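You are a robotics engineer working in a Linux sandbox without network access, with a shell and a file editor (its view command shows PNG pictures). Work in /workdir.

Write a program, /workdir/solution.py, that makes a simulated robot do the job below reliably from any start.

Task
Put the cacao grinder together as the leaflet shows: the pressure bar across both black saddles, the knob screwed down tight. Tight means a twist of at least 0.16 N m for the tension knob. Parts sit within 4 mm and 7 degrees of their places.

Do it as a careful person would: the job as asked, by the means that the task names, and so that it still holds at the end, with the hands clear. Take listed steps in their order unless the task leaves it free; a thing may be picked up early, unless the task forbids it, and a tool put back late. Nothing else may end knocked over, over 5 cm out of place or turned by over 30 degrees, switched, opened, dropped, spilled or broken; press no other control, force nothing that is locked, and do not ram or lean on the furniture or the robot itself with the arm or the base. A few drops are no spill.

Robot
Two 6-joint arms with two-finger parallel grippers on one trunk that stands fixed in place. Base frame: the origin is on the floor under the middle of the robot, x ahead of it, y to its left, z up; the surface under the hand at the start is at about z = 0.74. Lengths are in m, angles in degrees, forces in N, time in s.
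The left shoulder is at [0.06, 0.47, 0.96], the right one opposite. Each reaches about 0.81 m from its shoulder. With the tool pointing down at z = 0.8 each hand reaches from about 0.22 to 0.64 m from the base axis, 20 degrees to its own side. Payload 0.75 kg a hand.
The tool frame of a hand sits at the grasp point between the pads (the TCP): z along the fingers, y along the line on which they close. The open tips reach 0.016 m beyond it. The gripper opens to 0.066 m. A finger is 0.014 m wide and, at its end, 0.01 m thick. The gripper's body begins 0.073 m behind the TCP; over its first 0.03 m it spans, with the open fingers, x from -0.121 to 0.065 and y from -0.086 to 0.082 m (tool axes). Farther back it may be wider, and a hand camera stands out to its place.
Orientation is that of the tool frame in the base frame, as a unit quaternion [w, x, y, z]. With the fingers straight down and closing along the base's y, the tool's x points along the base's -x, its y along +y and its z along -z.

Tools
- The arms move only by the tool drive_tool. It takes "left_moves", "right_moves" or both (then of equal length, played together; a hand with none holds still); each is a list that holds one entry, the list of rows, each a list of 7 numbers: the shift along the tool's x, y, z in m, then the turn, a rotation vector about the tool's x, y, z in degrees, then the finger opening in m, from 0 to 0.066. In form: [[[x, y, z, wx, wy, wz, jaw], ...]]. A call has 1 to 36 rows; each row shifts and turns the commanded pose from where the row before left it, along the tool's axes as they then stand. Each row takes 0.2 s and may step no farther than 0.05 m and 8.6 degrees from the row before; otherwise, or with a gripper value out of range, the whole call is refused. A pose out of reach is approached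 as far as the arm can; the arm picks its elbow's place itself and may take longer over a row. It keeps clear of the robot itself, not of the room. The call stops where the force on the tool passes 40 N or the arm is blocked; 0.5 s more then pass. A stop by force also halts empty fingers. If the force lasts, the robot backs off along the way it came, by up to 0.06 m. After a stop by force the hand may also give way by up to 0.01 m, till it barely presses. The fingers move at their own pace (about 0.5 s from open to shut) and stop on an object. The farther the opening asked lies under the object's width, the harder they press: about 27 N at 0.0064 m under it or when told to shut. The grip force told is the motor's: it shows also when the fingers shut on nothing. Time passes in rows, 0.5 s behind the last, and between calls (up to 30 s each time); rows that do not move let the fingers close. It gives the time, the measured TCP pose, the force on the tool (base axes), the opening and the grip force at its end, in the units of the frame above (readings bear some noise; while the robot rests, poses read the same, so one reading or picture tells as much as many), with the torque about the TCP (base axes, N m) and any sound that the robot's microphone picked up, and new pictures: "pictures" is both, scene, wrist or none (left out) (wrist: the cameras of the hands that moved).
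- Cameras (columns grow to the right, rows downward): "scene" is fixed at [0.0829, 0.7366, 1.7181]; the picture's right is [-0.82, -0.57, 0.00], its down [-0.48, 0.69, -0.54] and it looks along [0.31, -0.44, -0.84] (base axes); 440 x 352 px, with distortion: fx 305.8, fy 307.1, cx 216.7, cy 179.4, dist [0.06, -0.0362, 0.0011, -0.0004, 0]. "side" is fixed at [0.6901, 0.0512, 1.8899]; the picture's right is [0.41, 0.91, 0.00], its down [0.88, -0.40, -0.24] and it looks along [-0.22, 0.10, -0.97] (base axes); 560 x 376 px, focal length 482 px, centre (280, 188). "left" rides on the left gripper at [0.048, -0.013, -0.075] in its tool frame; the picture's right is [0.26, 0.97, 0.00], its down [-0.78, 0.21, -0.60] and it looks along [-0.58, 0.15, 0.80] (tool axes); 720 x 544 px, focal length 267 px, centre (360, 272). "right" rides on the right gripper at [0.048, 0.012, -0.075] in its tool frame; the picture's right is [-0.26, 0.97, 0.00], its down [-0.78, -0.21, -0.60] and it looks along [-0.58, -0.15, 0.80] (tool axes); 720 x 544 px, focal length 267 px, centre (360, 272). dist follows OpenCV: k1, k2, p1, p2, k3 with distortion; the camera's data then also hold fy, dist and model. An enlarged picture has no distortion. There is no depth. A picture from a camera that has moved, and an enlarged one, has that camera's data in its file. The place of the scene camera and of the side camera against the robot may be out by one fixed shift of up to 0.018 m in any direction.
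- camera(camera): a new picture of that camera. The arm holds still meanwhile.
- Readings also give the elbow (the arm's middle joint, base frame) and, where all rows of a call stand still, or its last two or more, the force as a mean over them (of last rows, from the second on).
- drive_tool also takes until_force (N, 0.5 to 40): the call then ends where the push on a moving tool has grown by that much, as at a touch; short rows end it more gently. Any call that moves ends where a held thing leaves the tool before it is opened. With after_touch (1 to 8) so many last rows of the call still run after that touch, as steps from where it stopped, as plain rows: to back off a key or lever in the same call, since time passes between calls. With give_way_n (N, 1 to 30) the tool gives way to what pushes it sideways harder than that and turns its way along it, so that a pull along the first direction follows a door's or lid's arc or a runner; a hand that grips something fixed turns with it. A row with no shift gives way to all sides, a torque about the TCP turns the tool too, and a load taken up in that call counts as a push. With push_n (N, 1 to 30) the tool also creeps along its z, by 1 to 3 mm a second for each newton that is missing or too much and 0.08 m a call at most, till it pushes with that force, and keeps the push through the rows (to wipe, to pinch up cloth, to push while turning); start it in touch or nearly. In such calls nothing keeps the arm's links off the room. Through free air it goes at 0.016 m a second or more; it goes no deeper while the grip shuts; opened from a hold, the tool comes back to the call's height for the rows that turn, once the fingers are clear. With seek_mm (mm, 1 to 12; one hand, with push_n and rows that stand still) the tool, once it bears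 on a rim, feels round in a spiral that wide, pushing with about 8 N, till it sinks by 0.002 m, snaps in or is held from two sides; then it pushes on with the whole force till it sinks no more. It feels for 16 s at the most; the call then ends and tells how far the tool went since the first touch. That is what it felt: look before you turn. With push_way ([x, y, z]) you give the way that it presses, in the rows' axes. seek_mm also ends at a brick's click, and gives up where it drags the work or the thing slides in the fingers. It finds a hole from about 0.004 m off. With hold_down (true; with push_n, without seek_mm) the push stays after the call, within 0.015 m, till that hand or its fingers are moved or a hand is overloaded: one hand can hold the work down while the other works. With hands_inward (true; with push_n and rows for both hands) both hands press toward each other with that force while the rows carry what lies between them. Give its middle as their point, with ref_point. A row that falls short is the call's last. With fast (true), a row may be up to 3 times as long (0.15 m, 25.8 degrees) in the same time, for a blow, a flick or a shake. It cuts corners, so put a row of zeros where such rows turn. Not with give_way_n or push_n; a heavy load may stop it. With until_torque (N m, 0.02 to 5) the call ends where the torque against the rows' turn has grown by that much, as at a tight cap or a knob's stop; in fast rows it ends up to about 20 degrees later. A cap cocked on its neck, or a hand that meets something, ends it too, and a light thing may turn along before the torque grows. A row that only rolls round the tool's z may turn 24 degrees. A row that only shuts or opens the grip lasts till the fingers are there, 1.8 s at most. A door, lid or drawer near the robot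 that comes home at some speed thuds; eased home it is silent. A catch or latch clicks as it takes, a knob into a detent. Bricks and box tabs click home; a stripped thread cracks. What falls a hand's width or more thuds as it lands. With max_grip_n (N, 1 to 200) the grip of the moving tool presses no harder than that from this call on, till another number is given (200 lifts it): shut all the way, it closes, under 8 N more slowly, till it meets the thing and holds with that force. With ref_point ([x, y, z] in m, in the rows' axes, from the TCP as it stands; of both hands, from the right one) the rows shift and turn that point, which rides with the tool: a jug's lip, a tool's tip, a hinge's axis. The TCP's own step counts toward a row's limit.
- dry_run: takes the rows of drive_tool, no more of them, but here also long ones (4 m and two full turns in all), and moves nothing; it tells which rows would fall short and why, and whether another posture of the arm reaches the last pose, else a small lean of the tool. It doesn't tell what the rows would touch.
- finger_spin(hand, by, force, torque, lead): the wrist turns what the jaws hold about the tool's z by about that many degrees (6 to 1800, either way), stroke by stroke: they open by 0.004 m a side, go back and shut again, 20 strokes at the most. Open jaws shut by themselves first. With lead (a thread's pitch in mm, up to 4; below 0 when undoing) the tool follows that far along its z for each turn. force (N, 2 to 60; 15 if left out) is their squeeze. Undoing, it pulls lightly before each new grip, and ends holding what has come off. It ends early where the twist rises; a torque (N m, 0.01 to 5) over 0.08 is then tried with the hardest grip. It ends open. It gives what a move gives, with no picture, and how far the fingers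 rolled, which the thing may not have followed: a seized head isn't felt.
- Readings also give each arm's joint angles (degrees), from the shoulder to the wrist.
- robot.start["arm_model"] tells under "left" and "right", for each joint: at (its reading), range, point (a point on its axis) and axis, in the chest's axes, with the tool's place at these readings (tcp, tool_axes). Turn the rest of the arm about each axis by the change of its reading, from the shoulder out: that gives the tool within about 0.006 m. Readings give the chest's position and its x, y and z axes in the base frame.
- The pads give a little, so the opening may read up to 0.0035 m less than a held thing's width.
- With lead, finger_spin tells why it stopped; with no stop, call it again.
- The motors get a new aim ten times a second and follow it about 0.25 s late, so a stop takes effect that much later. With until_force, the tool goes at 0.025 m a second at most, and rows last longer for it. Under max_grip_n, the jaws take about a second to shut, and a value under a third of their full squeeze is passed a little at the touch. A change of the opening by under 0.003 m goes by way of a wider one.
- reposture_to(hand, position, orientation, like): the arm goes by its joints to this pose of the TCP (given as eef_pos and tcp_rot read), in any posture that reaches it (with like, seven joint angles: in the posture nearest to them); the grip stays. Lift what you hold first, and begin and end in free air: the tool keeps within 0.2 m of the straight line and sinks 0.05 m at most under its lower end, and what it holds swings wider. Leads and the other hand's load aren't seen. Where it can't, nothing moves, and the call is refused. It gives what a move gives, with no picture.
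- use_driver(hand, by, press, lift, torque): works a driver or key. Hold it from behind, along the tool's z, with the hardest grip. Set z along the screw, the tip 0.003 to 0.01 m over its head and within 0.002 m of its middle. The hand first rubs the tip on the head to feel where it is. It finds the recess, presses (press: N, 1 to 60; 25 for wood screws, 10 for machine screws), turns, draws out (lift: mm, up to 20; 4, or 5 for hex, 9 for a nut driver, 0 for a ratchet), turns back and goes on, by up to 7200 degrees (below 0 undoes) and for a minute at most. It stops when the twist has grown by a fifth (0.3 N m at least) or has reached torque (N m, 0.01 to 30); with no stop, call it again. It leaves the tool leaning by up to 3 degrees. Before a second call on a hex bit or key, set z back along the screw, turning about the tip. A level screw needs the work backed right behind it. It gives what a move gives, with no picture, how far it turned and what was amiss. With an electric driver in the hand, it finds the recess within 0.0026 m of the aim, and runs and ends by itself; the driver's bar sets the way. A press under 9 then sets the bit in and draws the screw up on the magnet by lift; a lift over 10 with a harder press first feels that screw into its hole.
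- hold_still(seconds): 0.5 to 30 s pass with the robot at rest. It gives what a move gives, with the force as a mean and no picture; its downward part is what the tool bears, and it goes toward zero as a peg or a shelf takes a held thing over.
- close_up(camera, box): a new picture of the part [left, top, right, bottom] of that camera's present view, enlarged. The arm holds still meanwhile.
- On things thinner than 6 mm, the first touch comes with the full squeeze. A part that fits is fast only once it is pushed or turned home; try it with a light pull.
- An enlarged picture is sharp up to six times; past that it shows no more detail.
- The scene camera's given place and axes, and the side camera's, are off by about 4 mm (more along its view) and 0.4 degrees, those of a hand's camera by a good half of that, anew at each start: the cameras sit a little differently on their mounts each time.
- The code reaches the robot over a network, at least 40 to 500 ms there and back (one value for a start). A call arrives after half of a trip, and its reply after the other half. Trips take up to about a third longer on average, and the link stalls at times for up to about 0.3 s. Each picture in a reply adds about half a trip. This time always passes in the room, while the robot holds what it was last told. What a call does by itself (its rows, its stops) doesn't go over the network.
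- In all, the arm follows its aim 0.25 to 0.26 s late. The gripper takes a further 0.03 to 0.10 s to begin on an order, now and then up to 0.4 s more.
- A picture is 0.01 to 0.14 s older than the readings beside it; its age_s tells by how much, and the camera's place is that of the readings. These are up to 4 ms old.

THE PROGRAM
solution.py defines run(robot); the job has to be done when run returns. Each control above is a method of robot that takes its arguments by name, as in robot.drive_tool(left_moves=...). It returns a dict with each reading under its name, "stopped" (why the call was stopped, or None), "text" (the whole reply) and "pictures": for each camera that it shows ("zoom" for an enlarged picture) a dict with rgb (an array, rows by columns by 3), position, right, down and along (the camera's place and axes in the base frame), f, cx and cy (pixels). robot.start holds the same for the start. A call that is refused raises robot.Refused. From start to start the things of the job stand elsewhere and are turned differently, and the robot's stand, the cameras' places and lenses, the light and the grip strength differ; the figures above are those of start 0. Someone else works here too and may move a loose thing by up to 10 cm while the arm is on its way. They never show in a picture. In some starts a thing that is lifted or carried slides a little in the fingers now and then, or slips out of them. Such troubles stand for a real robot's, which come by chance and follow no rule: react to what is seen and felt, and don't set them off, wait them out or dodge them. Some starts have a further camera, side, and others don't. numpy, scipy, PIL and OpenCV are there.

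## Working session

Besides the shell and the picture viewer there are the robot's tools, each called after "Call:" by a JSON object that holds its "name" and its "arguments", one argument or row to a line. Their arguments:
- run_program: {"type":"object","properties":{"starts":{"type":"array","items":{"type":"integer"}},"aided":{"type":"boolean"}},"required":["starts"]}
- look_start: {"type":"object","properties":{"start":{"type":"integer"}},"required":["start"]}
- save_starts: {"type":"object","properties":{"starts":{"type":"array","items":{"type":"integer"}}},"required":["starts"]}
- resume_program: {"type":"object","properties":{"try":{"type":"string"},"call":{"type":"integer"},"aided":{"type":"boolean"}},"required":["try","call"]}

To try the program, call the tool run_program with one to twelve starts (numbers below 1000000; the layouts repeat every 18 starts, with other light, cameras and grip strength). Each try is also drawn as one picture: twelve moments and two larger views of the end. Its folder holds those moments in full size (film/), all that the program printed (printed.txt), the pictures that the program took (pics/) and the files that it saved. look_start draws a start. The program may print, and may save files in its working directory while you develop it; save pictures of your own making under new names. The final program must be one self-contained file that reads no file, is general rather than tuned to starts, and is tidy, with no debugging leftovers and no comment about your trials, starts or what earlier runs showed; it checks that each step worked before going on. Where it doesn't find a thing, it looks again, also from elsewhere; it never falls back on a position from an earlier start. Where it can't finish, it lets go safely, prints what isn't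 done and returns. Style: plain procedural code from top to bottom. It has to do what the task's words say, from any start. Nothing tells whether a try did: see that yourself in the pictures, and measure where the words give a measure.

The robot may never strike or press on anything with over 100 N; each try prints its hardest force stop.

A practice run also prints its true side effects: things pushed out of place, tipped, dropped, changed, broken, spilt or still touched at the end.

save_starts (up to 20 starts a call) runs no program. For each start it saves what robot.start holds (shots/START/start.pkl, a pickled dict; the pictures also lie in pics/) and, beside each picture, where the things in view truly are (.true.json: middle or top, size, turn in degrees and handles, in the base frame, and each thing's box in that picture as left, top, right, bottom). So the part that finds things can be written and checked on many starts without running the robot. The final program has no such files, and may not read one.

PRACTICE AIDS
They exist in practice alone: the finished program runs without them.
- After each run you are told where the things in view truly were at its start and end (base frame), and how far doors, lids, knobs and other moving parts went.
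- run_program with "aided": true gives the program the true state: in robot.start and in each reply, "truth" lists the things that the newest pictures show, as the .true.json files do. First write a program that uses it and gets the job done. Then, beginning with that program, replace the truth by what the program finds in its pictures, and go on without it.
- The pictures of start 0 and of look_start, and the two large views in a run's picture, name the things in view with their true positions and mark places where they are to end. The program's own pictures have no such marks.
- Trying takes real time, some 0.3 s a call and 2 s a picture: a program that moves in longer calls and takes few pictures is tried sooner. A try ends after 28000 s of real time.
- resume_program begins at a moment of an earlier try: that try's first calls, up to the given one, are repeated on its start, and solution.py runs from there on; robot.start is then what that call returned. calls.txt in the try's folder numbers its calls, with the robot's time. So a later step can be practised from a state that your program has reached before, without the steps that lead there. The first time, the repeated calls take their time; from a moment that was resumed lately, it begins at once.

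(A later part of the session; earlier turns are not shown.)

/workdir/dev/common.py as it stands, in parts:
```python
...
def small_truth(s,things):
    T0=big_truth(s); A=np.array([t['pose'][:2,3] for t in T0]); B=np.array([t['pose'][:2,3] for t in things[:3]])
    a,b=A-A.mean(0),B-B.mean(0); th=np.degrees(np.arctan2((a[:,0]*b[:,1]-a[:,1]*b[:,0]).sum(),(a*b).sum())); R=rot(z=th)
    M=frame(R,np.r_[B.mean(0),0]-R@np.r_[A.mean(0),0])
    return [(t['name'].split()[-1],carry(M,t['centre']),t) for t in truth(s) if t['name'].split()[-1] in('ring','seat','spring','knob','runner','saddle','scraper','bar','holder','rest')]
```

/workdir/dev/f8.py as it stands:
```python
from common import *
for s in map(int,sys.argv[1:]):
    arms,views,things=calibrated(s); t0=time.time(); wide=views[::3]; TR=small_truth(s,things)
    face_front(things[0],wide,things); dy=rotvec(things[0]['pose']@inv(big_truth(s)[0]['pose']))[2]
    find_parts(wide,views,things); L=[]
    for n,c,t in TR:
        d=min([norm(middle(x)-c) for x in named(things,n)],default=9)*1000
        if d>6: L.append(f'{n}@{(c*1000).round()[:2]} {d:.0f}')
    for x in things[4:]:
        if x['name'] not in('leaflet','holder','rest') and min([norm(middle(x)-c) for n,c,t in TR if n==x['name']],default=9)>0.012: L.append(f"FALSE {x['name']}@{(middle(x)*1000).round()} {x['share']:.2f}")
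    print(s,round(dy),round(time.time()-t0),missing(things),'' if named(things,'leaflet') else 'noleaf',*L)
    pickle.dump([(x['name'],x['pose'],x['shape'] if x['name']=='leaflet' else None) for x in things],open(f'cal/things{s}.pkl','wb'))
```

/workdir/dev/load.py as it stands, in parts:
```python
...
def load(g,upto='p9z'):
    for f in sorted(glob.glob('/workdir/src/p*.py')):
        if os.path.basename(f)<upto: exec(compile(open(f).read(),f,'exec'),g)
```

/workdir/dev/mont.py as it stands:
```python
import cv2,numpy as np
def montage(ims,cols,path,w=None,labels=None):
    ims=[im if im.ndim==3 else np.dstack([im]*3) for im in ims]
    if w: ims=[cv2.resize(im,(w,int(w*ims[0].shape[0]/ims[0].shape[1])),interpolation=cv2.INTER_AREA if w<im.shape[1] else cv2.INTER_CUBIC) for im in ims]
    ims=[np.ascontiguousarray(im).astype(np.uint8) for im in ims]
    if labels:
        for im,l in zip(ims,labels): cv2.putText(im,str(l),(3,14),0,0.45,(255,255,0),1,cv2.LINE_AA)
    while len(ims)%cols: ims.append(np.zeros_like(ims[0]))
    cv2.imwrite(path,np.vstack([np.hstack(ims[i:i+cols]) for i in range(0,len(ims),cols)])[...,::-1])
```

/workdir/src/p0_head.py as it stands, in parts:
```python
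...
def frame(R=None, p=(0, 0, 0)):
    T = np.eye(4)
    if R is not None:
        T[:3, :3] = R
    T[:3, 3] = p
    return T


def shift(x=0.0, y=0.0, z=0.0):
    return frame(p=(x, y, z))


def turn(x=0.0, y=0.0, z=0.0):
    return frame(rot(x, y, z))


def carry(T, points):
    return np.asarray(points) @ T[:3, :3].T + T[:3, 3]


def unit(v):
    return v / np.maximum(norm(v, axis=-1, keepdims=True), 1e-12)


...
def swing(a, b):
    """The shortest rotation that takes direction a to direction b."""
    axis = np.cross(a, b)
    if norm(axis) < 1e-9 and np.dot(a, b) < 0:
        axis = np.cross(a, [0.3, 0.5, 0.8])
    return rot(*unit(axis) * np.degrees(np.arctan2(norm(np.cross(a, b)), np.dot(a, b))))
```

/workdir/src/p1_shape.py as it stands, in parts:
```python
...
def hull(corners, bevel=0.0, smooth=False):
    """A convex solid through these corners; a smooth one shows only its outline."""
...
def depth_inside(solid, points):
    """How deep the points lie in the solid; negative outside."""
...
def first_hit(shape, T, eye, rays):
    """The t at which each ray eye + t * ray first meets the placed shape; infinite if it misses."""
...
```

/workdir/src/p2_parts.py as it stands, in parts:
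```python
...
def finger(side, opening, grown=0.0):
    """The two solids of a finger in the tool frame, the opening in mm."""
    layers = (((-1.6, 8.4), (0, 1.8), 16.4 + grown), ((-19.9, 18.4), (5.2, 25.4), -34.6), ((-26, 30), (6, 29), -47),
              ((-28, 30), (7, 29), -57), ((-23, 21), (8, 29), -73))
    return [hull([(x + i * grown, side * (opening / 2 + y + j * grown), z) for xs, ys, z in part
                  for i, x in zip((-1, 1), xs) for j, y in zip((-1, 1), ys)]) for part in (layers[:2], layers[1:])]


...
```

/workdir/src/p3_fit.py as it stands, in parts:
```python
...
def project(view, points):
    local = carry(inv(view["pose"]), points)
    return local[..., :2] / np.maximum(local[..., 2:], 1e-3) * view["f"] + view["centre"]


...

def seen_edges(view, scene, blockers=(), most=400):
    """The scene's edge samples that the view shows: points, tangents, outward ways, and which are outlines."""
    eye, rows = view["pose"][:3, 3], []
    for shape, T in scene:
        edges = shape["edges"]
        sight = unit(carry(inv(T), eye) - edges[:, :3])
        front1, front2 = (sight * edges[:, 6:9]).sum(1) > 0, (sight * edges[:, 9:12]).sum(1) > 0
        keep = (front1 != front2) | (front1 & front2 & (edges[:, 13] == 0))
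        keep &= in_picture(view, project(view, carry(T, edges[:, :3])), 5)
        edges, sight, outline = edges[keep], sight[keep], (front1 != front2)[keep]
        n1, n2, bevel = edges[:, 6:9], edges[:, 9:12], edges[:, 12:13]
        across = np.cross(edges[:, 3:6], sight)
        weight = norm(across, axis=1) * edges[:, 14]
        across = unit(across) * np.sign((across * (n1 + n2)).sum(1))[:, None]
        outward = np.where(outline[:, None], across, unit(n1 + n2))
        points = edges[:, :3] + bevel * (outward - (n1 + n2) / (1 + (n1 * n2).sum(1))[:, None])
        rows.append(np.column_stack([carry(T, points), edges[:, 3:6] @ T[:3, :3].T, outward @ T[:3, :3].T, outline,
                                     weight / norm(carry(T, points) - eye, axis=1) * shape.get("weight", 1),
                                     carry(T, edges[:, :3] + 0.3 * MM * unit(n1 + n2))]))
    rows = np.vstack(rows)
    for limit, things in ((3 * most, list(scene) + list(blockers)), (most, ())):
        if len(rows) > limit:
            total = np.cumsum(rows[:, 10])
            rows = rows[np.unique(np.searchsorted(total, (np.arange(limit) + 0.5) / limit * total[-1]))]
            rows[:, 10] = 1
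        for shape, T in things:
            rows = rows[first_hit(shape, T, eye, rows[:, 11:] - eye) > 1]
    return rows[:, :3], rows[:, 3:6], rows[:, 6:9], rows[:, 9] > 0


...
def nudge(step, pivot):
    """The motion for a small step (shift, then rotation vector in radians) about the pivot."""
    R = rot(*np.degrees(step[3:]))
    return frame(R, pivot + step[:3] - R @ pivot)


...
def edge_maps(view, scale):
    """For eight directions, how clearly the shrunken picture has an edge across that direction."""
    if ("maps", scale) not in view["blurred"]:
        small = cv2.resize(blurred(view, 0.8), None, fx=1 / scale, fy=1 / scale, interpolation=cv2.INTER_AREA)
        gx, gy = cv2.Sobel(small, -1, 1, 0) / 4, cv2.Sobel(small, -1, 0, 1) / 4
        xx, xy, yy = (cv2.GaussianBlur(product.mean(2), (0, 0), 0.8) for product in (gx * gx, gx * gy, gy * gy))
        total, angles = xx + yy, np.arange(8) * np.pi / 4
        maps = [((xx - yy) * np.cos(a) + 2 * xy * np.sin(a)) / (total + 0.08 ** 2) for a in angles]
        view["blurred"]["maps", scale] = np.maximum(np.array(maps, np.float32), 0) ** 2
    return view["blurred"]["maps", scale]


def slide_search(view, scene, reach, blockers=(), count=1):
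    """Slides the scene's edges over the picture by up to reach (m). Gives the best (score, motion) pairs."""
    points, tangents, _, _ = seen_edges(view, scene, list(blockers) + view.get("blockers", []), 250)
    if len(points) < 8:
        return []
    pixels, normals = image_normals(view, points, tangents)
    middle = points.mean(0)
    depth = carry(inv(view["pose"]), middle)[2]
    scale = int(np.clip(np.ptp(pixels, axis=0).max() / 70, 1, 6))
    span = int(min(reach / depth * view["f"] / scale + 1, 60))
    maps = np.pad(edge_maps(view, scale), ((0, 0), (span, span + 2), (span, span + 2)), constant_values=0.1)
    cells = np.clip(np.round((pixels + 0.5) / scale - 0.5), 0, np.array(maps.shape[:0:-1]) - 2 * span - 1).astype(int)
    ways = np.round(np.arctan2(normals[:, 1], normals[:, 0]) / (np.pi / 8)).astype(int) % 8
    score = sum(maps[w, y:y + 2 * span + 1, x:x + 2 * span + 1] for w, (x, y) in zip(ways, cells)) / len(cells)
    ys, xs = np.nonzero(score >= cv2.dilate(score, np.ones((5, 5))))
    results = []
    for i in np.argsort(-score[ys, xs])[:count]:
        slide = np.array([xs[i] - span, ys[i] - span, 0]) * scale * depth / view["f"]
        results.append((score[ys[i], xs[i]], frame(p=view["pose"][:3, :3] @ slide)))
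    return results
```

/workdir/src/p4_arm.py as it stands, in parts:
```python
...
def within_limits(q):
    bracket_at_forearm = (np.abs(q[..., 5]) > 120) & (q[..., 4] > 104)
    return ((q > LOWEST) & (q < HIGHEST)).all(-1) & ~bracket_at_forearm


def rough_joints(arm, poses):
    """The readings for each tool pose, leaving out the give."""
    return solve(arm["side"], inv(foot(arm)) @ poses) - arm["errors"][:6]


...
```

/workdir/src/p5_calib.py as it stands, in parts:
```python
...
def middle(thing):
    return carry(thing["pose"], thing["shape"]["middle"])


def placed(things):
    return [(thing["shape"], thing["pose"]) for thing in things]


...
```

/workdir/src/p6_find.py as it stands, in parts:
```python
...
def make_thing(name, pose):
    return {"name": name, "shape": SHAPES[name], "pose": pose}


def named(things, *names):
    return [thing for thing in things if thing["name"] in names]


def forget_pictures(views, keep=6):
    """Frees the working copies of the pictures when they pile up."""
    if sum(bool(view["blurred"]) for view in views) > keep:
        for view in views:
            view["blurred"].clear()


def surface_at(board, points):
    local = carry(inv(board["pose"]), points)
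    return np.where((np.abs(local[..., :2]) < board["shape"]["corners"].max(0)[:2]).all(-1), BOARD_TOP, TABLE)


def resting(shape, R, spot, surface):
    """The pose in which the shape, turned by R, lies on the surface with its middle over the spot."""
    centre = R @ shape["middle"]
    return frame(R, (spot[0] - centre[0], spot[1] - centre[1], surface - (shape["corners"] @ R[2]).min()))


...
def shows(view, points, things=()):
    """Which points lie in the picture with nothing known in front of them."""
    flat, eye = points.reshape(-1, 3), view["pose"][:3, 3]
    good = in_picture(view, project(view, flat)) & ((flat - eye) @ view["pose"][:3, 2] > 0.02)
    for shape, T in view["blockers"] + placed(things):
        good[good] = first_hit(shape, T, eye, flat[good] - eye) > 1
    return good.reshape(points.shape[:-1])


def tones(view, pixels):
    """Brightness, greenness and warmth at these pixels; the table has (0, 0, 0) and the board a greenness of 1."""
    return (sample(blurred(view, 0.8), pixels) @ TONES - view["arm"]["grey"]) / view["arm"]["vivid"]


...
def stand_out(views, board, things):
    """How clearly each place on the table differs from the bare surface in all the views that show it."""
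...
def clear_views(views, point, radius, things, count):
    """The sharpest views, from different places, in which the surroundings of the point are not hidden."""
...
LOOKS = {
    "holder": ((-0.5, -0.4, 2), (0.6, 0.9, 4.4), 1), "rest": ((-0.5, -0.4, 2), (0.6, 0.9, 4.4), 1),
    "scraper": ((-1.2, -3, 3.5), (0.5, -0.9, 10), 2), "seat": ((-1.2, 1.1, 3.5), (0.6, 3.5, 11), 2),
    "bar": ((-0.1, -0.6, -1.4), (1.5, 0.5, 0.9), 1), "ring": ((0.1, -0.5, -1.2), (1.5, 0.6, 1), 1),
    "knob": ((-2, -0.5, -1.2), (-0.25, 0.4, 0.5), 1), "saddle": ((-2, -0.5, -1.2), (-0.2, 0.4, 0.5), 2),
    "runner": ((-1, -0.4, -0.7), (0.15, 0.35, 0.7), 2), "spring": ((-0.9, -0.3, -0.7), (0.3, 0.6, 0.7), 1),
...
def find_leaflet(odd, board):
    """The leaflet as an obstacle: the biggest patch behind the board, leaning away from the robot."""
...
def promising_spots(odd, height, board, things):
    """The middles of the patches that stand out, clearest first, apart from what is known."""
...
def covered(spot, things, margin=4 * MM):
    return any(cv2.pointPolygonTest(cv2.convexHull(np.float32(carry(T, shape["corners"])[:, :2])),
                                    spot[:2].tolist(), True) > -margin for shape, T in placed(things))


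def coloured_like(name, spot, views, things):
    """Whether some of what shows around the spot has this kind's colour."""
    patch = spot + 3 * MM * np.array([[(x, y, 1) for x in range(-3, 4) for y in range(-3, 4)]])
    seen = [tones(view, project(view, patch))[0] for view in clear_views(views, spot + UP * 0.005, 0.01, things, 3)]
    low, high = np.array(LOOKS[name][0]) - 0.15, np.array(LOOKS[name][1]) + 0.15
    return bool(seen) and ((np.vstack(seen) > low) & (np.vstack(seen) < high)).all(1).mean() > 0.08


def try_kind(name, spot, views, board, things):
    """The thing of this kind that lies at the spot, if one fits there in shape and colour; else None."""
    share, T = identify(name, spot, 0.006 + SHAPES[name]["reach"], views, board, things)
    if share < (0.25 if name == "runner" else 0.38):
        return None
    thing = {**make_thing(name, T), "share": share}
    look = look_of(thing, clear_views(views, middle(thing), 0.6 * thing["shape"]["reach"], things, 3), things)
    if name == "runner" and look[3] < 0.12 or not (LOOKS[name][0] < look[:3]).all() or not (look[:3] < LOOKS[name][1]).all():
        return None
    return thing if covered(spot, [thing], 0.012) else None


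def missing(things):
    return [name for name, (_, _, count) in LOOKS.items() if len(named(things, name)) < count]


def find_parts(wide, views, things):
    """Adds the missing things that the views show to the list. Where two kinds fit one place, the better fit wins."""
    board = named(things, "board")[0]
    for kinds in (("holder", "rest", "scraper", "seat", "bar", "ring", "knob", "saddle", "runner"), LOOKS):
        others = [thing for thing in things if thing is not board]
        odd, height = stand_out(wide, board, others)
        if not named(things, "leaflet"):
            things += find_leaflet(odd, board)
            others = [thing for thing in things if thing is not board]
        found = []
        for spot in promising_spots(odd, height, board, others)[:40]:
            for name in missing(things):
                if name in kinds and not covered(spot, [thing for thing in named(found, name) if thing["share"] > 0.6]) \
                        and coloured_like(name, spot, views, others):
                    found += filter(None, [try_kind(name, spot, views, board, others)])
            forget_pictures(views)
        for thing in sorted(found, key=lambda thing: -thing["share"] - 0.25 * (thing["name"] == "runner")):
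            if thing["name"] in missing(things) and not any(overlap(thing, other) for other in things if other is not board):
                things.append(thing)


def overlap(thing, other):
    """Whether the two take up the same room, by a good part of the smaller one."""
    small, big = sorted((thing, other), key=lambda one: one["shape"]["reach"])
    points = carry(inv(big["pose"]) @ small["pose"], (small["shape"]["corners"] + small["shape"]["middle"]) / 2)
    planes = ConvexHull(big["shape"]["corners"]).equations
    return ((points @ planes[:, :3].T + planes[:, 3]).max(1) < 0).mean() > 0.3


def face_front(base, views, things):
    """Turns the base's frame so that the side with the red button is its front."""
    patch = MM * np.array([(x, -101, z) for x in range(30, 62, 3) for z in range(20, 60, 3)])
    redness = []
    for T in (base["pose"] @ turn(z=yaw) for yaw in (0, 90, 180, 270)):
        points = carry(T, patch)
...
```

View /workdir/start0/pics/000_side.png

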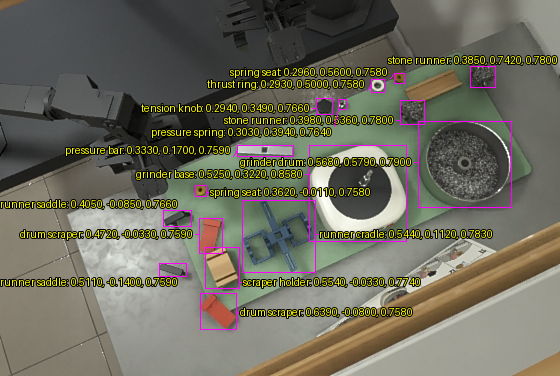

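```bash
cd /workdir/dev; ls -la cal | head -50; timeout 300 python3 -u -m cProfile -s cumtime f8.py 0 | head -40
```

```text
total 14164
drwxr-xr-x 2 agent agent   4096 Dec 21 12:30 .
drwxr-xr-x 4 agent agent   4096 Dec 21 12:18 ..
-rw-r--r-- 1 agent agent   1227 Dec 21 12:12 0.pkl
-rw-r--r-- 1 agent agent   1227 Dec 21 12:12 1.pkl
-rw-r--r-- 1 agent agent   1227 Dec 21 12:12 10.pkl
-rw-r--r-- 1 agent agent   1227 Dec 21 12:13 11.pkl
-rw-r--r-- 1 agent agent   1227 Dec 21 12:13 12.pkl
-rw-r--r-- 1 agent agent   1227 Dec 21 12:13 13.pkl
-rw-r--r-- 1 agent agent   1227 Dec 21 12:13 14.pkl
-rw-r--r-- 1 agent agent   1227 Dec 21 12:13 15.pkl
-rw-r--r-- 1 agent agent   1227 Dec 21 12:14 16.pkl
-rw-r--r-- 1 agent agent   1227 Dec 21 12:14 17.pkl
-rw-r--r-- 1 agent agent   1227 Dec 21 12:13 2.pkl
-rw-r--r-- 1 agent agent   1227 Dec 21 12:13 3.pkl
-rw-r--r-- 1 agent agent   1227 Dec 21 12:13 4.pkl
-rw-r--r-- 1 agent agent   1227 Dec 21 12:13 5.pkl
-rw-r--r-- 1 agent agent   1227 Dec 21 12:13 6.pkl
-rw-r--r-- 1 agent agent   1227 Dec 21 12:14 7.pkl
-rw-r--r-- 1 agent agent   1227 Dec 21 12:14 8.pkl
-rw-r--r-- 1 agent agent   1227 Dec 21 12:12 9.pkl
-rw-r--r-- 1 agent agent 774225 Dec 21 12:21 things0.pkl
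-rw-r--r-- 1 agent agent 818017 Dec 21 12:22 things1.pkl
-rw-r--r-- 1 agent agent 892417 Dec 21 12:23 things10.pkl
-rw-r--r-- 1 agent agent 989425 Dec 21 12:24 things11.pkl
-rw-r--r-- 1 agent agent 814716 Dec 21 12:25 things12.pkl
-rw-r--r-- 1 agent agent 941409 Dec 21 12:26 things13.pkl
-rw-r--r-- 1 agent agent 583687 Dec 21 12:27 things14.pkl
-rw-r--r-- 1 agent agent 951249 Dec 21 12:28 things15.pkl
-rw-r--r-- 1 agent agent 751121 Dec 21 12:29 things16.pkl
-rw-r--r-- 1 agent agent 863648 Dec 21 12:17 things17.pkl
-rw-r--r-- 1 agent agent 876423 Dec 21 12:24 things2.pkl
-rw-r--r-- 1 agent agent 790401 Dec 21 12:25 things3.pkl
-rw-r--r-- 1 agent agent 813025 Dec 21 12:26 things4.pkl
-rw-r--r-- 1 agent agent 891585 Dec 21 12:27 things5.pkl
-rw-r--r-- 1 agent agent 889361 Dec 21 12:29 things6.pkl
-rw-r--r-- 1 agent agent 875969 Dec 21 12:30 things7.pkl
-rw-r--r-- 1 agent agent 879692 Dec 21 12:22 things9.pkl
0 0 81 [] 
         36413630 function calls (36394817 primitive calls) in 83.053 seconds

   Ordered by: cumulative time

   ncalls  tottime  percall  cumtime  percall filename:lineno(function)
    386/1    0.003    0.000   83.054   83.054 {built-in method builtins.exec}
        1    0.000    0.000   83.054   83.054 f8.py:1(<module>)
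        1    0.003    0.003   81.228   81.228 p6_find.py:293(find_parts)
      148    0.003    0.000   69.859    0.472 p6_find.py:277(try_kind)
      148    0.369    0.002   68.500    0.463 p6_find.py:205(identify)
     9318    0.911    0.000   50.687    0.005 p3_fit.py:176(slide_search)
11723/7706    5.850    0.000   29.707    0.004 {built-in method builtins.sum}
     6385    0.022    0.000   23.109    0.004 p6_find.py:223(<genexpr>)
   308351    4.265    0.000   19.863    0.000 p1_shape.py:126(first_hit)
    12579    2.794    0.000   17.610    0.001 p3_fit.py:41(seen_edges)
     9271    8.857    0.001   15.178    0.002 p3_fit.py:164(edge_maps)
      594    0.638    0.001   12.611    0.021 p3_fit.py:122(fit)
      596    0.202    0.000   12.359    0.021 p6_find.py:170(clear_views)
    30650    1.092    0.000   12.087    0.000 p6_find.py:54(shows)
     9271    0.203    0.000   11.002    0.001 _arraypad_impl.py:544(pad)
      394    0.016    0.000    8.553    0.022 p6_find.py:269(coloured_like)
     9271    8.132    0.001    8.271    0.001 _arraypad_impl.py:85(_pad_simple)
  1222423    8.025    0.000    8.025    0.000 {method 'reduce' of 'numpy.ufunc' objects}
   162413    4.459    0.000    6.181    0.000 p1_shape.py:110(ray_span)
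   440396    2.393    0.000    5.391    0.000 _linalg.py:557(inv)
    59963    0.049    0.000    4.934    0.000 {method 'mean' of 'numpy.ndarray' objects}
    60199    0.613    0.000    4.888    0.000 _methods.py:117(_mean)
   407095    1.318    0.000    4.470    0.000 p0_head.py:48(unit)
   498736    1.691    0.000    3.856    0.000 _linalg.py:2623(norm)
     1108    0.005    0.000    3.336    0.003 p3_fit.py:169(<genexpr>)
     3227    0.896    0.000    3.242    0.001 p3_fit.py:77(find_edges)
        2    0.289    0.144    2.690    1.345 p6_find.py:152(stand_out)
    85706    0.945    0.000    2.645    0.000 p3_fit.py:14(project)
   174730    2.599    0.000    2.599    0.000 {built-in method numpy.array}
       51    0.083    0.002    2.567    0.050 p6_find.py:68(from_above)
  1924598    2.402    0.000    2.402    0.000 p3_fit.py:189(<genexpr>)
   547057    2.057    0.000    2.125    0.000 p0_head.py:44(carry)
    27813    2.034    0.000    2.064    0.000 _arraypad_impl.py:128(_set_pad_area)
    21678    0.501    0.000    1.682    0.000 p0_head.py:24(rotvec)
```

```bash
cd /workdir; python3 - <<'EOF'
s=open('src/p3_fit.py').read()
s=s.replace('''        view["blurred"]["maps", scale] = np.maximum(np.array(maps, np.float32), 0) ** 2
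''','''        maps = np.maximum(np.array(maps, np.float32), 0) ** 2
        view["blurred"]["maps", scale] = np.pad(maps, ((0, 0), (60, 62), (60, 62)), constant_values=0.1)
''')
s=s.replace('''    maps = np.pad(edge_maps(view, scale), ((0, 0), (span, span + 2), (span, span + 2)), constant_values=0.1)
''','''    maps = edge_maps(view, scale)[:, 60 - span:, 60 - span:]
''')
s=s.replace('''    cells = np.clip(np.round((pixels + 0.5) / scale - 0.5), 0, np.array(maps.shape[:0:-1]) - 2 * span - 1).astype(int)
''','''    cells = np.round((pixels + 0.5) / scale - 0.5).astype(int)
''')
s=s.replace('''    score = sum(maps[w, y:y + 2 * span + 1, x:x + 2 * span + 1] for w, (x, y) in zip(ways, cells)) / len(cells)
''','''    score = np.zeros((2 * span + 1, 2 * span + 1), np.float32)
    for way, (x, y) in zip(ways.tolist(), cells.tolist()):
        score += maps[way, y:y + 2 * span + 1, x:x + 2 * span + 1]
    score /= len(cells)
''')
s=s.replace('''        for shape, T in things:
            rows = rows[first_hit(shape, T, eye, rows[:, 11:] - eye) > 1]
''','''        for shape, T in in_the_way(things, eye, rows[:, 11:]):
            rows = rows[first_hit(shape, T, eye, rows[:, 11:] - eye) > 1]
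''')
s=s.replace('''def seen_edges(view''','''def in_the_way(scene, eye, points):
    """The placed shapes that come near enough to the lines of sight to hide some of the points."""
    if not len(scene) or not len(points):
        return []
    target = (points.min(0) + points.max(0)) / 2 - eye
    middles = np.array([T[:3, :3] @ shape["middle"] + T[:3, 3] for shape, T in scene]) - eye
    along = np.clip(middles @ target / (target @ target), 0, 1)
    room = norm(middles - along[:, None] * target, axis=1) - norm(np.ptp(points, axis=0)) / 2
    return [(shape, T) for (shape, T), free in zip(scene, room) if free < shape["reach"]]


def seen_edges(view''')
open('src/p3_fit.py','w').write(s)
s=open('src/p6_find.py').read()
s=s.replace('''    for shape, T in view["blockers"] + placed(things):
        good[good]''','''    for shape, T in in_the_way(view["blockers"] + placed(things), eye, flat[good]):
        good[good]''')
a=s.index('def coloured_like'); b=s.index('def try_kind')
s=s[:a]+'''def kinds_by_colour(spot, views, things):
    """The kinds whose colour shows around the spot."""
    patch = spot + 3 * MM * np.array([[(x, y, 1) for x in range(-3, 4) for y in range(-3, 4)]])
    seen = [tones(view, project(view, patch))[0] for view in clear_views(views, spot + UP * 0.005, 0.01, things, 3)]
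    seen = np.vstack(seen) if seen else np.full((1, 3), np.inf)
    return [name for name, (low, high, _) in LOOKS.items()
            if ((seen + 0.15 > low) & (seen - 0.15 < high)).all(1).mean() > 0.08]


'''+s[b:]
a=s.index('def find_parts'); b=s.index('def overlap')
s=s[:a]+'''def find_parts(wide, views, things):
    """Adds the missing things that the views show to the list: sure finds at once, then the best of the rest."""
    board = named(things, "board")[0]

    def others():
        return [thing for thing in things if thing is not board]

    def accept(thing):
        if thing["name"] in missing(things) and not any(overlap(thing, other) for other in others()):
            things.append(thing)

    for kinds in (set(LOOKS) - {"spring"}, set(LOOKS)):
        odd, height = stand_out(wide, board, others())
        if not named(things, "leaflet"):
            things += find_leaflet(odd, board)
        doubtful = []
        for spot in promising_spots(odd, height, board, others())[:40]:
            if kinds & set(missing(things)) and not covered(spot, others()):
                names = [name for name in kinds_by_colour(spot, views, others()) if name in kinds & set(missing(things))]
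                found = sorted(filter(None, (try_kind(name, spot, views, board, others()) for name in names)), key=doubt)
                if found and doubt(found[0]) < 0.4:
                    accept(found[0])
                doubtful += found
                forget_pictures(views, 8)
        for thing in sorted(doubtful, key=doubt):
            accept(thing)


def doubt(thing):
    """The share of a thing's edges that were not found; stone shows fewer."""
    return 1 - thing["share"] - 0.25 * (thing["name"] == "runner")


'''+s[b:]
open('src/p6_find.py','w').write(s)
EOF
cd dev; (timeout 560 python3 -u f8.py 0 1 2 3 4 5 6 7 8 > /tmp/a.txt 2>&1 &  timeout 560 python3 -u f8.py 9 10 11 12 13 14 15 16 17 > /tmp/b.txt 2>&1; wait); cat /tmp/a.txt /tmp/b.txt
```

```text
0 0 12 [] 
1 -1 13 [] 
2 0 13 ['rest'] 
3 -1 30 []  spring@[481. 508.] 276 runner@[404. 545.] 7 FALSE spring@[227. 400. 749.] 0.53
4 0 12 []  spring@[304. 538.] 220 FALSE spring@[488. 658. 763.] 0.69
5 0 22 [] 
6 0 14 [] 
7 0 14 [] 
8 1 13 []  holder@[553. -38.] 11
9 0 32 ['runner']  runner@[315. 414.] 166
10 0 20 []  rest@[362. 412.] 11
11 0 12 [] 
12 0 21 ['runner']  runner@[410. 696.] 238
13 0 12 [] 
14 -1 15 ['rest'] 
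15 0 11 [] 
16 0 13 [] 
17 0 30 ['runner']  runner@[390. 561.] 143
```

```bash
cd /workdir
cat > src/p7_plan.py <<'EOF'


# ---------------------------------------------------------------- room for the hand
# The room is a stack of height maps with 1 mm cells, in which everything is grown by each of the clearances.

MAP_CORNER, MAP_SIZE = np.array([0.08, -0.62]), np.array([840, 1680])
CLEARANCES = (20, 12, 8, 5, 3, 2, 1, 0)
CRAMP = dict(zip(CLEARANCES, (0, 0.05, 0.2, 0.6, 1.6, 3.5, 8, np.inf)))
SPARE = 9 * MM


def cells(points):
    return ((points[..., :2] - MAP_CORNER) / MM).astype(np.int32).clip(0, MAP_SIZE - 1)


def top_view(thing):
    """The map's cells around the thing, and its height in each, in tenths of a mm."""
    if "top" not in thing or thing["top"][0] is not thing["pose"]:
        rims = carry(thing["pose"], thing["shape"]["edges"][:, :3])
        low, high = cells(rims.min(0)), cells(rims.max(0)) + 1
        eye = middle(thing) + 200 * UP
        spots = (np.stack(np.mgrid[low[0]:high[0], low[1]:high[1]], -1) + 0.5) * MM + MAP_CORNER
        rays = np.dstack([spots, 0 * spots[..., 0]]).reshape(-1, 3) - eye
        depth = [first_hit(thing["shape"], thing["pose"], eye, part) for part in np.array_split(rays, len(rays) // 4000 + 1)]
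        heights = eye[2] * (1 - np.concatenate(depth).clip(0, 1)).reshape(spots.shape[:2])
        np.maximum.at(heights, tuple((cells(rims) - low).T), rims[:, 2])
        thing["top"] = thing["pose"], np.s_[low[0]:high[0], low[1]:high[1]], np.uint16(heights * 1e4)
    return thing["top"][1:]


def make_room(things, without=()):
    """The room among the things. The robot's stand and what lies well beyond the board count as taken."""
    board = named(things, "board")[0]
    outline = cv2.convexHull(cells(carry(board["pose"], board["shape"]["corners"]))[:, ::-1].copy())
    surface = cv2.fillConvexPoly(np.full(MAP_SIZE, TABLE * 1e4, np.uint16), outline, BOARD_TOP * 1e4)
    tops = np.zeros(MAP_SIZE, np.uint16)
    for thing in things:
        if thing is not board and not any(thing is other for other in without):
            area, heights = top_view(thing)
            tops[area] = np.maximum(tops[area], heights)
    tops[:cells(np.array([0.2, 0]))[0]] = 8350
    tops[:, outline[..., 0].max() + 190:] = tops[outline[..., 1].max() + 170:] = 20000
    room = []
    for clearance, less in zip(CLEARANCES[-2::-1], CLEARANCES[::-1]):
        kernel = cv2.getStructuringElement(cv2.MORPH_ELLIPSE * (clearance != 2), (2 * (clearance - less) + 1,) * 2)
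        tops, surface = cv2.dilate(tops, kernel), cv2.dilate(surface, kernel) if clearance <= 5 else surface
        room.insert(0, np.maximum(tops + 7 * clearance, surface + 12).ravel())
    return room


def clearance(room, points):
    """The clearance in mm of each set of points."""
    result = np.full(len(points), CLEARANCES[0])
    owner, where = np.repeat(np.arange(len(points)), points.shape[1]), cells(points).reshape(-1, 2)
    where, height = where[:, 0] * MAP_SIZE[1] + where[:, 1], points[..., 2].ravel() * 1e4
    for level, less in zip(room, CLEARANCES[1:]):
        hit = np.flatnonzero(height < level[where])
        owner, where, height = owner[hit], where[hit], height[hit]
        result[owner] = less
    return result


def skin(solids, spacing):
    """Points spread over the edges and faces of the solids."""
    points = []
    for solid in solids:
        rims = solid["edges"][:, :3]
        grid = np.meshgrid(*[np.linspace(a, b, int((b - a) / spacing) + 2) for a, b in zip(rims.min(0), rims.max(0))])
        grid = np.stack(grid, -1).reshape(-1, 3)
        points += [solid["corners"], rims, grid[np.abs(depth_inside(solid, grid) - 0.3 * spacing) < 0.31 * spacing]]
    points = np.vstack(points)
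    return np.float32(points[np.unique(np.round(points / spacing), axis=0, return_index=True)[1]])


def hand_skin():
    """Points on the shut hand, and by what share of the opening each moves along y."""
    grown = [hull((solid["corners"] + 4 * MM * np.sign(solid["corners"] - solid["corners"].mean(0))) / MM) for solid in HAND_BODY]
    parts = [(skin(grown[:4], 14 * MM), 0), (skin(grown[4:], 24 * MM), 0)]
    for side in (1, -1):
        fine, coarse = skin(finger(side, 0)[:1], 3 * MM), skin(finger(side, 0), 8 * MM)
        parts += [(points, side / 2) for points in (fine[fine[:, 2] > 0], coarse[coarse[:, 2] <= 0], finger(side, 0)[0]["corners"])]
    return np.float32(np.vstack([points for points, _ in parts])), np.concatenate([[share] * len(points) for points, share in parts])


HAND_POINTS, HAND_SHARES = hand_skin()


@functools.cache
def hand_points(opening, shut=None):
    """Points on the hand at this opening (mm), and on the fingertips at a second one."""
    sets = [HAND_POINTS + np.outer(HAND_SHARES, [0, width * MM, 0]) for width in (opening, shut or opening)]
    return np.float32(np.vstack([sets[0], sets[1][HAND_POINTS[:, 2] > (0 if shut else 1)]]))


@functools.cache
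def part_points(name):
    return skin(SHAPES[name]["solids"], max(4 * MM, SHAPES[name]["reach"] / 14))


def clearance_at(room, poses, points):
    poses = np.float32(poses)
    return np.concatenate([clearance(room, points @ part[:, :3, :3].transpose(0, 2, 1) + part[:, None, :3, 3])
                           for part in np.array_split(poses, len(poses) * len(points) // 200000 + 1)])


def forearm_clearance(room, arm, poses, q):
    """The clearance under the forearm, for tool poses and their joint angles."""
    heading, rise = np.radians(-arm["side"] * q[:, 0]), np.arctan2(UPPER_ARM[2], UPPER_ARM[0]) - np.radians(q[:, 1])
    out = np.stack([np.cos(heading), np.sin(heading), 0 * heading], 1)
    elbow = SHOULDER * [1, arm["side"], 1] + norm(UPPER_ARM) * (out * np.cos(rise)[:, None] + np.outer(np.sin(rise), UP))
    line = np.linspace(elbow, poses[:, :3, 3] - HAND * poses[:, :3, 2], 12, axis=1)
    across = np.cross(out, UP)[:, None]
    return clearance(room, np.hstack([line - 0.042 * UP + k * across for k in (-0.026, 0, 0.026)]))


# ---------------------------------------------------------------- choosing grips
# A grip is the tool's pose in the part's frame. It is listed by its point of contact, the axis along which the
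# fingers close, the part's width there, the least reach of the tips beyond the contact and a cost.

GRIPS = {
    "drum": [((0, 0, 42), 1, 31.5, 5, 0)],
    "ring": [((0, 0, 4), 1, 32, 1, 0)],
    "cradle": [((0, 0, 52), 0, 45.5, 2.5, 0), ((16, 0, 52), 1, 25.8, 2.5, 1.5), ((-16, 0, 52), 1, 25.8, 2.5, 1.5),
               ((0, 26, 53), 0, 15.8, 2.5, 3), ((0, -26, 53), 0, 15.8, 2.5, 3)],
    "runner": [((0, 0, 0), 1, 52, 2.5, 0), ((17, 0, 0), 2, 32.6, 2.5, 1.5)],
    "saddle": [((0, 0, 32), 1, 15.8, 1, 0), ((0, 0, 32), 0, 53.2, 1, 0.7)],
    "scraper": [((0, 0, 70), 0, 42, 1, 0), ((0, 0, 70), 1, 13.6, 2.5, 0)],
    "bar": [((0, 0, 5), 1, 22, 1, 0), ((22, 0, 5), 1, 22, 1, 0.6)],
    "seat": [((0, 0, 4), 1, 26, 1, 0)],
    "spring": [((0, 0, 10), 1, 18.4, 1, 0)],
    "knob": [((0, 0, 19), 0, 37, 2.5, 0)],
}
DEPTHS = {1: 1.2, 2.5: 0.5, 5: 0.15, 9: 0}
PAD = np.array([3.4, 0, 16.4]) * MM
RELAY_COST = 5.0


@functools.cache
def symmetries(name):
    period = {"cradle": 180, "saddle": 180, "scraper": 180, "bar": 180, "knob": 72}.get(name, 15)
    turns = [turn(z=yaw) for yaw in range(0, 360, period)]
    flip = nudge(np.r_[0, 0, 0, np.pi, 0, 0], SHAPES[name]["middle"])
    return np.array(turns + [T @ flip for T in turns if name in ("ring", "runner", "bar", "seat", "spring")])


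@functools.cache
def grips_of(name):
    """The grips in which the hand touches the part only with its pads: poses, widths and costs."""
    found = {}
    for point, axis, width, least, cost in GRIPS[name]:
        for sign, angle, depth in itertools.product((1, -1), range(0, 360, 15), DEPTHS):
            R = np.roll(np.eye(3), axis - 1, 0) @ rot(y=angle) @ rot(z=90 - 90 * sign)
            grip = frame(R, np.array(point) * MM - R @ (PAD - depth * MM * UP))
            points = carry(grip, hand_points(width + 2.4))
            if depth >= least and all(depth_inside(solid, points).max() < -1 * MM for solid in SHAPES[name]["solids"]):
                key = min(tuple((np.round(T @ grip, 4) + 0.0).ravel()) for T in symmetries(name))
                found.setdefault(key, (grip, width * MM, cost + DEPTHS[depth]))
    return tuple(np.array(column) for column in zip(*found.values()))


def strain(q):
    """A cost for joint angles near their limits; infinite beyond them."""
    margin = np.minimum(q - LOWEST, HIGHEST - q)
    return np.where(within_limits(q), (np.maximum(1 - np.nan_to_num(margin) / 12, 0) ** 2).sum(-1) * 3, np.inf)


def hold_costs(arms, room, name, poses, lift):
    """For each pose of the part, each arm and each grip: the cost of holding it there and this much higher.

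    Also gives which of the part's symmetries has that cost."""
    grips, widths, _ = grips_of(name)
    turned = symmetries(name)[:, None] @ grips
    best, which = np.full((len(poses), len(arms), len(grips)), np.inf), np.zeros((len(poses), len(arms), len(grips)), int)
    for index, pose in enumerate(poses):
        downward = pose[2, :3] @ turned[..., :3, :3]
        twins, kinds = np.nonzero((downward[..., 2] < -0.3) & (np.abs(downward[..., 1]) < 0.4))
        tools = pose @ turned[twins, kinds]
        joints = [rough_joints(arm, tools) for arm in arms]
        costs = np.array([np.maximum(strain(q), strain(rough_joints(arm, shift(z=lift) @ tools))) for arm, q in zip(arms, joints)])
        costs += 1.5 * (1 + tools[:, 2, 2]) + 6 * tools[:, 2, 1] ** 2
        for width in set(widths):
            own = np.flatnonzero((widths[kinds] == width) & np.isfinite(costs.min(0)))
            if len(own):
                points = hand_points(round((width + SPARE) / MM), round(width / MM))
                costs[:, own] += [CRAMP[free] for free in clearance_at(room, tools[own], points)]
        for k, (arm, q, cost) in enumerate(zip(arms, joints, costs)):
            own = np.flatnonzero(np.isfinite(cost))
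            cost[own] += np.where(forearm_clearance(room, arm, tools[own], q[own]) < 20, np.inf, 0)
            order = own[np.argsort(-cost[own])]
            best[index, k, kinds[order]], which[index, k, kinds[order]] = cost[order], twins[order]
    return best, which


def lift_to_clear(room, name, pose):
    """How far the part must be raised from this pose to be above all that stands around it."""
    lifts = np.arange(0, 0.25, 2 * MM)
    return lifts[np.argmax(clearance_at(room, [shift(z=lift) @ pose for lift in lifts], part_points(name)) >= 3)]


def steady_rests(name):
    """The turns in which the part may be put down on the board."""
    tilts = {"runner": [(0, 90, 0)], "saddle": [(0, 0, 0), (90, 0, 0), (180, 0, 0)], "scraper": [(85.6, 0, 0)],
             "knob": [(0, 0, 0), (180, 0, 0)]}.get(name, [(0, 0, 0)])
    period = {"drum": 1, "ring": 1, "seat": 1, "spring": 1, "knob": 72, "scraper": 360, "saddle": 360}.get(name, 180)
    return [rot(z=yaw) @ rot(*tilt) for tilt in tilts for yaw in range(0, period, 15 if name == "cradle" else 30)
            if yaw < 180 or tilt[0] % 180]


def free_places(room, board, name):
    """Poses, spread over the board, in which the part would stand clear of everything."""
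    shape, places = SHAPES[name], []
    spots = np.stack(np.mgrid[-0.41:0.42:0.015, -0.17:0.18:0.015], -1).reshape(-1, 2)
    spots = carry(board["pose"], np.column_stack([spots, 0 * spots[:, 0]]))
    for R in steady_rests(name):
        poses = np.repeat([resting(shape, R, (0, 0), BOARD_TOP)], len(spots), 0)
        feet = carry(poses[0], shape["corners"])
        feet = feet[feet[:, 2] < BOARD_TOP + 2 * MM]
        poses[:, :2, 3] += spots[:, :2]
        feet = spots[:, None] + feet + 12 * MM * unit(feet * [1, 1, 0])
        poses = poses[(surface_at(board, feet) == BOARD_TOP).all(1)]
        free = clearance_at(room, shift(z=1.5 * MM) @ poses, part_points(name)[::2])
        around = np.float32([(r * np.cos(a), r * np.sin(a), 0) for r in (0.03, 0.05) for a in np.arange(12) * np.pi / 6])
        centres = poses[:, :3, 3] + R @ shape["middle"]
        roomy = free + 0.5 * sum(clearance(room, centres[:, None] + step) for step in around[:, None]) / len(around)
        chosen = []
        for i in np.argsort(-roomy, kind="stable"):
            if free[i] >= 8 and (not chosen or norm(centres[chosen] - centres[i], axis=1).min() > (0.025 if name == "cradle" else 0.055)):
                chosen.append(i)
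        places += list(poses[chosen])
    return places


def plan_move(arms, things, thing, goals, pickers=None):
    """The best way to begin bringing the thing to one of the goals, directly or by way of the board."""
    name, room = thing["name"], make_room(things, [thing])
    grips, widths, grip_costs = grips_of(name)
    lift = lift_to_clear(room, name, thing["pose"]) + 0.04
    pick, pick_twins = hold_costs(arms, room, name, [thing["pose"]], lift)
    pick = pick[0] + grip_costs
    targets = list(goals)
    costs, twins = hold_costs(arms, room, name, targets, lift_to_clear(room, name, targets[0]) + 0.015)
    onward = np.zeros(len(targets))
    if (pick + costs).min() > RELAY_COST + 2 and np.isfinite(pick.min()):
        places = free_places(room, named(things, "board")[0], name)
        more, more_twins = hold_costs(arms, room, name, places, 0.04)
        targets, costs, twins = targets + places, np.vstack([costs, more]), np.vstack([twins, more_twins])
        onward = np.r_[onward, np.full(len(places), np.inf)]
        for _ in range(3):
            rest = (costs + onward[:, None, None]).min(0) + grip_costs
            onward[len(goals):] = RELAY_COST + (more + rest).min((1, 2), initial=np.inf)
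    total = pick + costs + onward[:, None, None]
    target, k, kind = np.unravel_index(total.argmin(), total.shape)
    return {"cost": total.min(), "arm": arms[k], "thing": thing, "grip": grips[kind], "width": widths[kind],
            "from": thing["pose"] @ symmetries(name)[pick_twins[0, k, kind]], "final": target < len(goals),
            "to": targets[target] @ symmetries(name)[twins[target, k, kind]]}


def seats(name, things):
    """The poses in the grinder at which a part of this kind is still missing, and the thing that they ride on."""
    base = named(things, "base")[0]
    done = [thing for thing in things if thing.get("seated")]
    if name in ("runner", "saddle", "scraper"):
        carrier = named(done, "cradle")[0]
        spot = {"runner": shift(50.6 * MM, 0, 21.8 * MM) @ turn(y=90), "saddle": shift(50.6 * MM, 0, 25.8 * MM),
                "scraper": shift(0, 62.7 * MM, -3.2 * MM) @ turn(z=90)}[name]
        poses = [carrier["pose"] @ turn(z=yaw) @ spot for yaw in (0, 180)]
        return [T for T in poses if all(gap(T, other["pose"])[0] > 0.05 for other in named(done, name))], carrier
    height = {"drum": 72, "ring": 122, "cradle": 89.4, "bar": 153.2, "seat": 164.5 + 28 * len(named(done, "seat")),
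              "spring": 172.5, "knob": 204}[name]
    return [base["pose"] @ shift(z=height * MM) @ turn(z=yaw) for yaw in range(0, 72 if name == "knob" else 1, 18)], base


STEPS = ("drum", "ring", "cradle", "runner", "runner", "saddle", "saddle", "scraper", "scraper", "bar", "seat", "spring",
         "seat", "knob")
EOF
cat >> dev/common.py <<'EOF'

def layout(s):
    E,P=pickle.load(open(f'/workdir/dev/cal/{s}.pkl','rb'))
    arms=[{'hand':h,'side':1 if h=='left' else -1,'errors':E[h],'load':0.0} for h in('left','right')]
    things=[{'name':n,'pose':T,'shape':sh or SHAPES[n]} for n,T,sh in pickle.load(open(f'/workdir/dev/cal/things{s}.pkl','rb'))]
    TR=small_truth(s,things); b=named(things,'board')[0]
    things=[x for x in things if x['name'] not in('spring','runner') or min(norm(middle(x)-c) for n,c,t in TR if n==x['name'])<0.012]
    for n,c,t in TR:
        if min([norm(middle(x)-c) for x in named(things,n)],default=9)>0.015:
            R=rot(z=t['yaw'])@(rot(y=90) if n=='runner' else np.eye(3)); things.append(make_thing(n,frame(R,c-R@SHAPES[n]['middle'])))
    for x in things:
        if x['name'] in GRIPS and x['name'] not in('drum','cradle'):
            sh=x['shape']; R=x['pose'][:3,:3]; N=ConvexHull(sh['corners']).equations[:,:3]@R.T; n=N[N[:,2].argmin()]
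            if n[2]<-0.99: R=swing(n,-UP)@R
            low=carry(x['pose'],sh['corners']); sf=surface_at(b,low[low[:,2].argmin()])
            if abs(low[:,2].min()-sf)<0.005: x['pose']=resting(sh,R,middle(x),sf)
    return arms,things
EOF
cat > dev/g1.py <<'EOF'
from common import *
def tilt(T): return round(np.degrees(np.arccos(-T[2,2])))*(1 if T[2,0]>0 else -1)
for s in map(int,sys.argv[1:]):
    arms,things=layout(s); t0=time.time(); L=[]
    for name in STEPS:
        for k in range(5):
            goals,_=seats(name,things)
            p=min((plan_move(arms,things,x,goals) for x in named(things,name) if not x.get('seated')),key=lambda p:p['cost'])
            x=p['thing']
            if not np.isfinite(p['cost']): L.append(f'{name} FAIL@{(middle(x)*1000).round()}'); x['pose']=goals[0]; break
            L.append(f"{name[:3] if k==0 else '>'} {p['arm']['hand'][0]}{p['cost']:.0f} {tilt(p['from']@p['grip'])}/{tilt(p['to']@p['grip'])}")
            x['pose']=p['to']
            if p['final']: break
        x['seated']=True
    print(s,round(time.time()-t0),' '.join(L),flush=True)
EOF
cd dev; python3 -c "
from common import *
print(len(HAND_POINTS))
for n in GRIPS:
    t=time.time(); print(n,len(grips_of(n)[0]),len(part_points(n)),round(time.time()-t,1))
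"; timeout 500 python3 g1.py 0 1
```

```text
848
drum 11 1980 0.0
ring 48 164 0.1
cradle 124 788 0.5
runner 87 667 0.1
saddle 192 336 0.1
scraper 168 370 0.1
bar 136 358 0.1
seat 48 124 0.1
spring 48 120 0.1
knob 144 331 0.0/workdir/dev/g1.py:2: RuntimeWarning: invalid value encountered in arccos
  def tilt(T): return round(np.degrees(np.arccos(-T[2,2])))*(1 if T[2,0]>0 else -1)
Traceback (most recent call last):
  File "/workdir/dev/g1.py", line 11, in <module>
    L.append(f"{name[:3] if k==0 else '>'} {p['arm']['hand'][0]}{p['cost']:.0f} {tilt(p['from']@p['grip'])}/{tilt(p['to']@p['grip'])}")
                                                                                 ~~~~^^^^^^^^^^^^^^^^^^^^^
  File "/workdir/dev/g1.py", line 2, in tilt
    def tilt(T): return round(np.degrees(np.arccos(-T[2,2])))*(1 if T[2,0]>0 else -1)
                        ~~~~~^^^^^^^^^^^^^^^^^^^^^^^^^^^^^^^^
ValueError: cannot convert float NaN to integer
```

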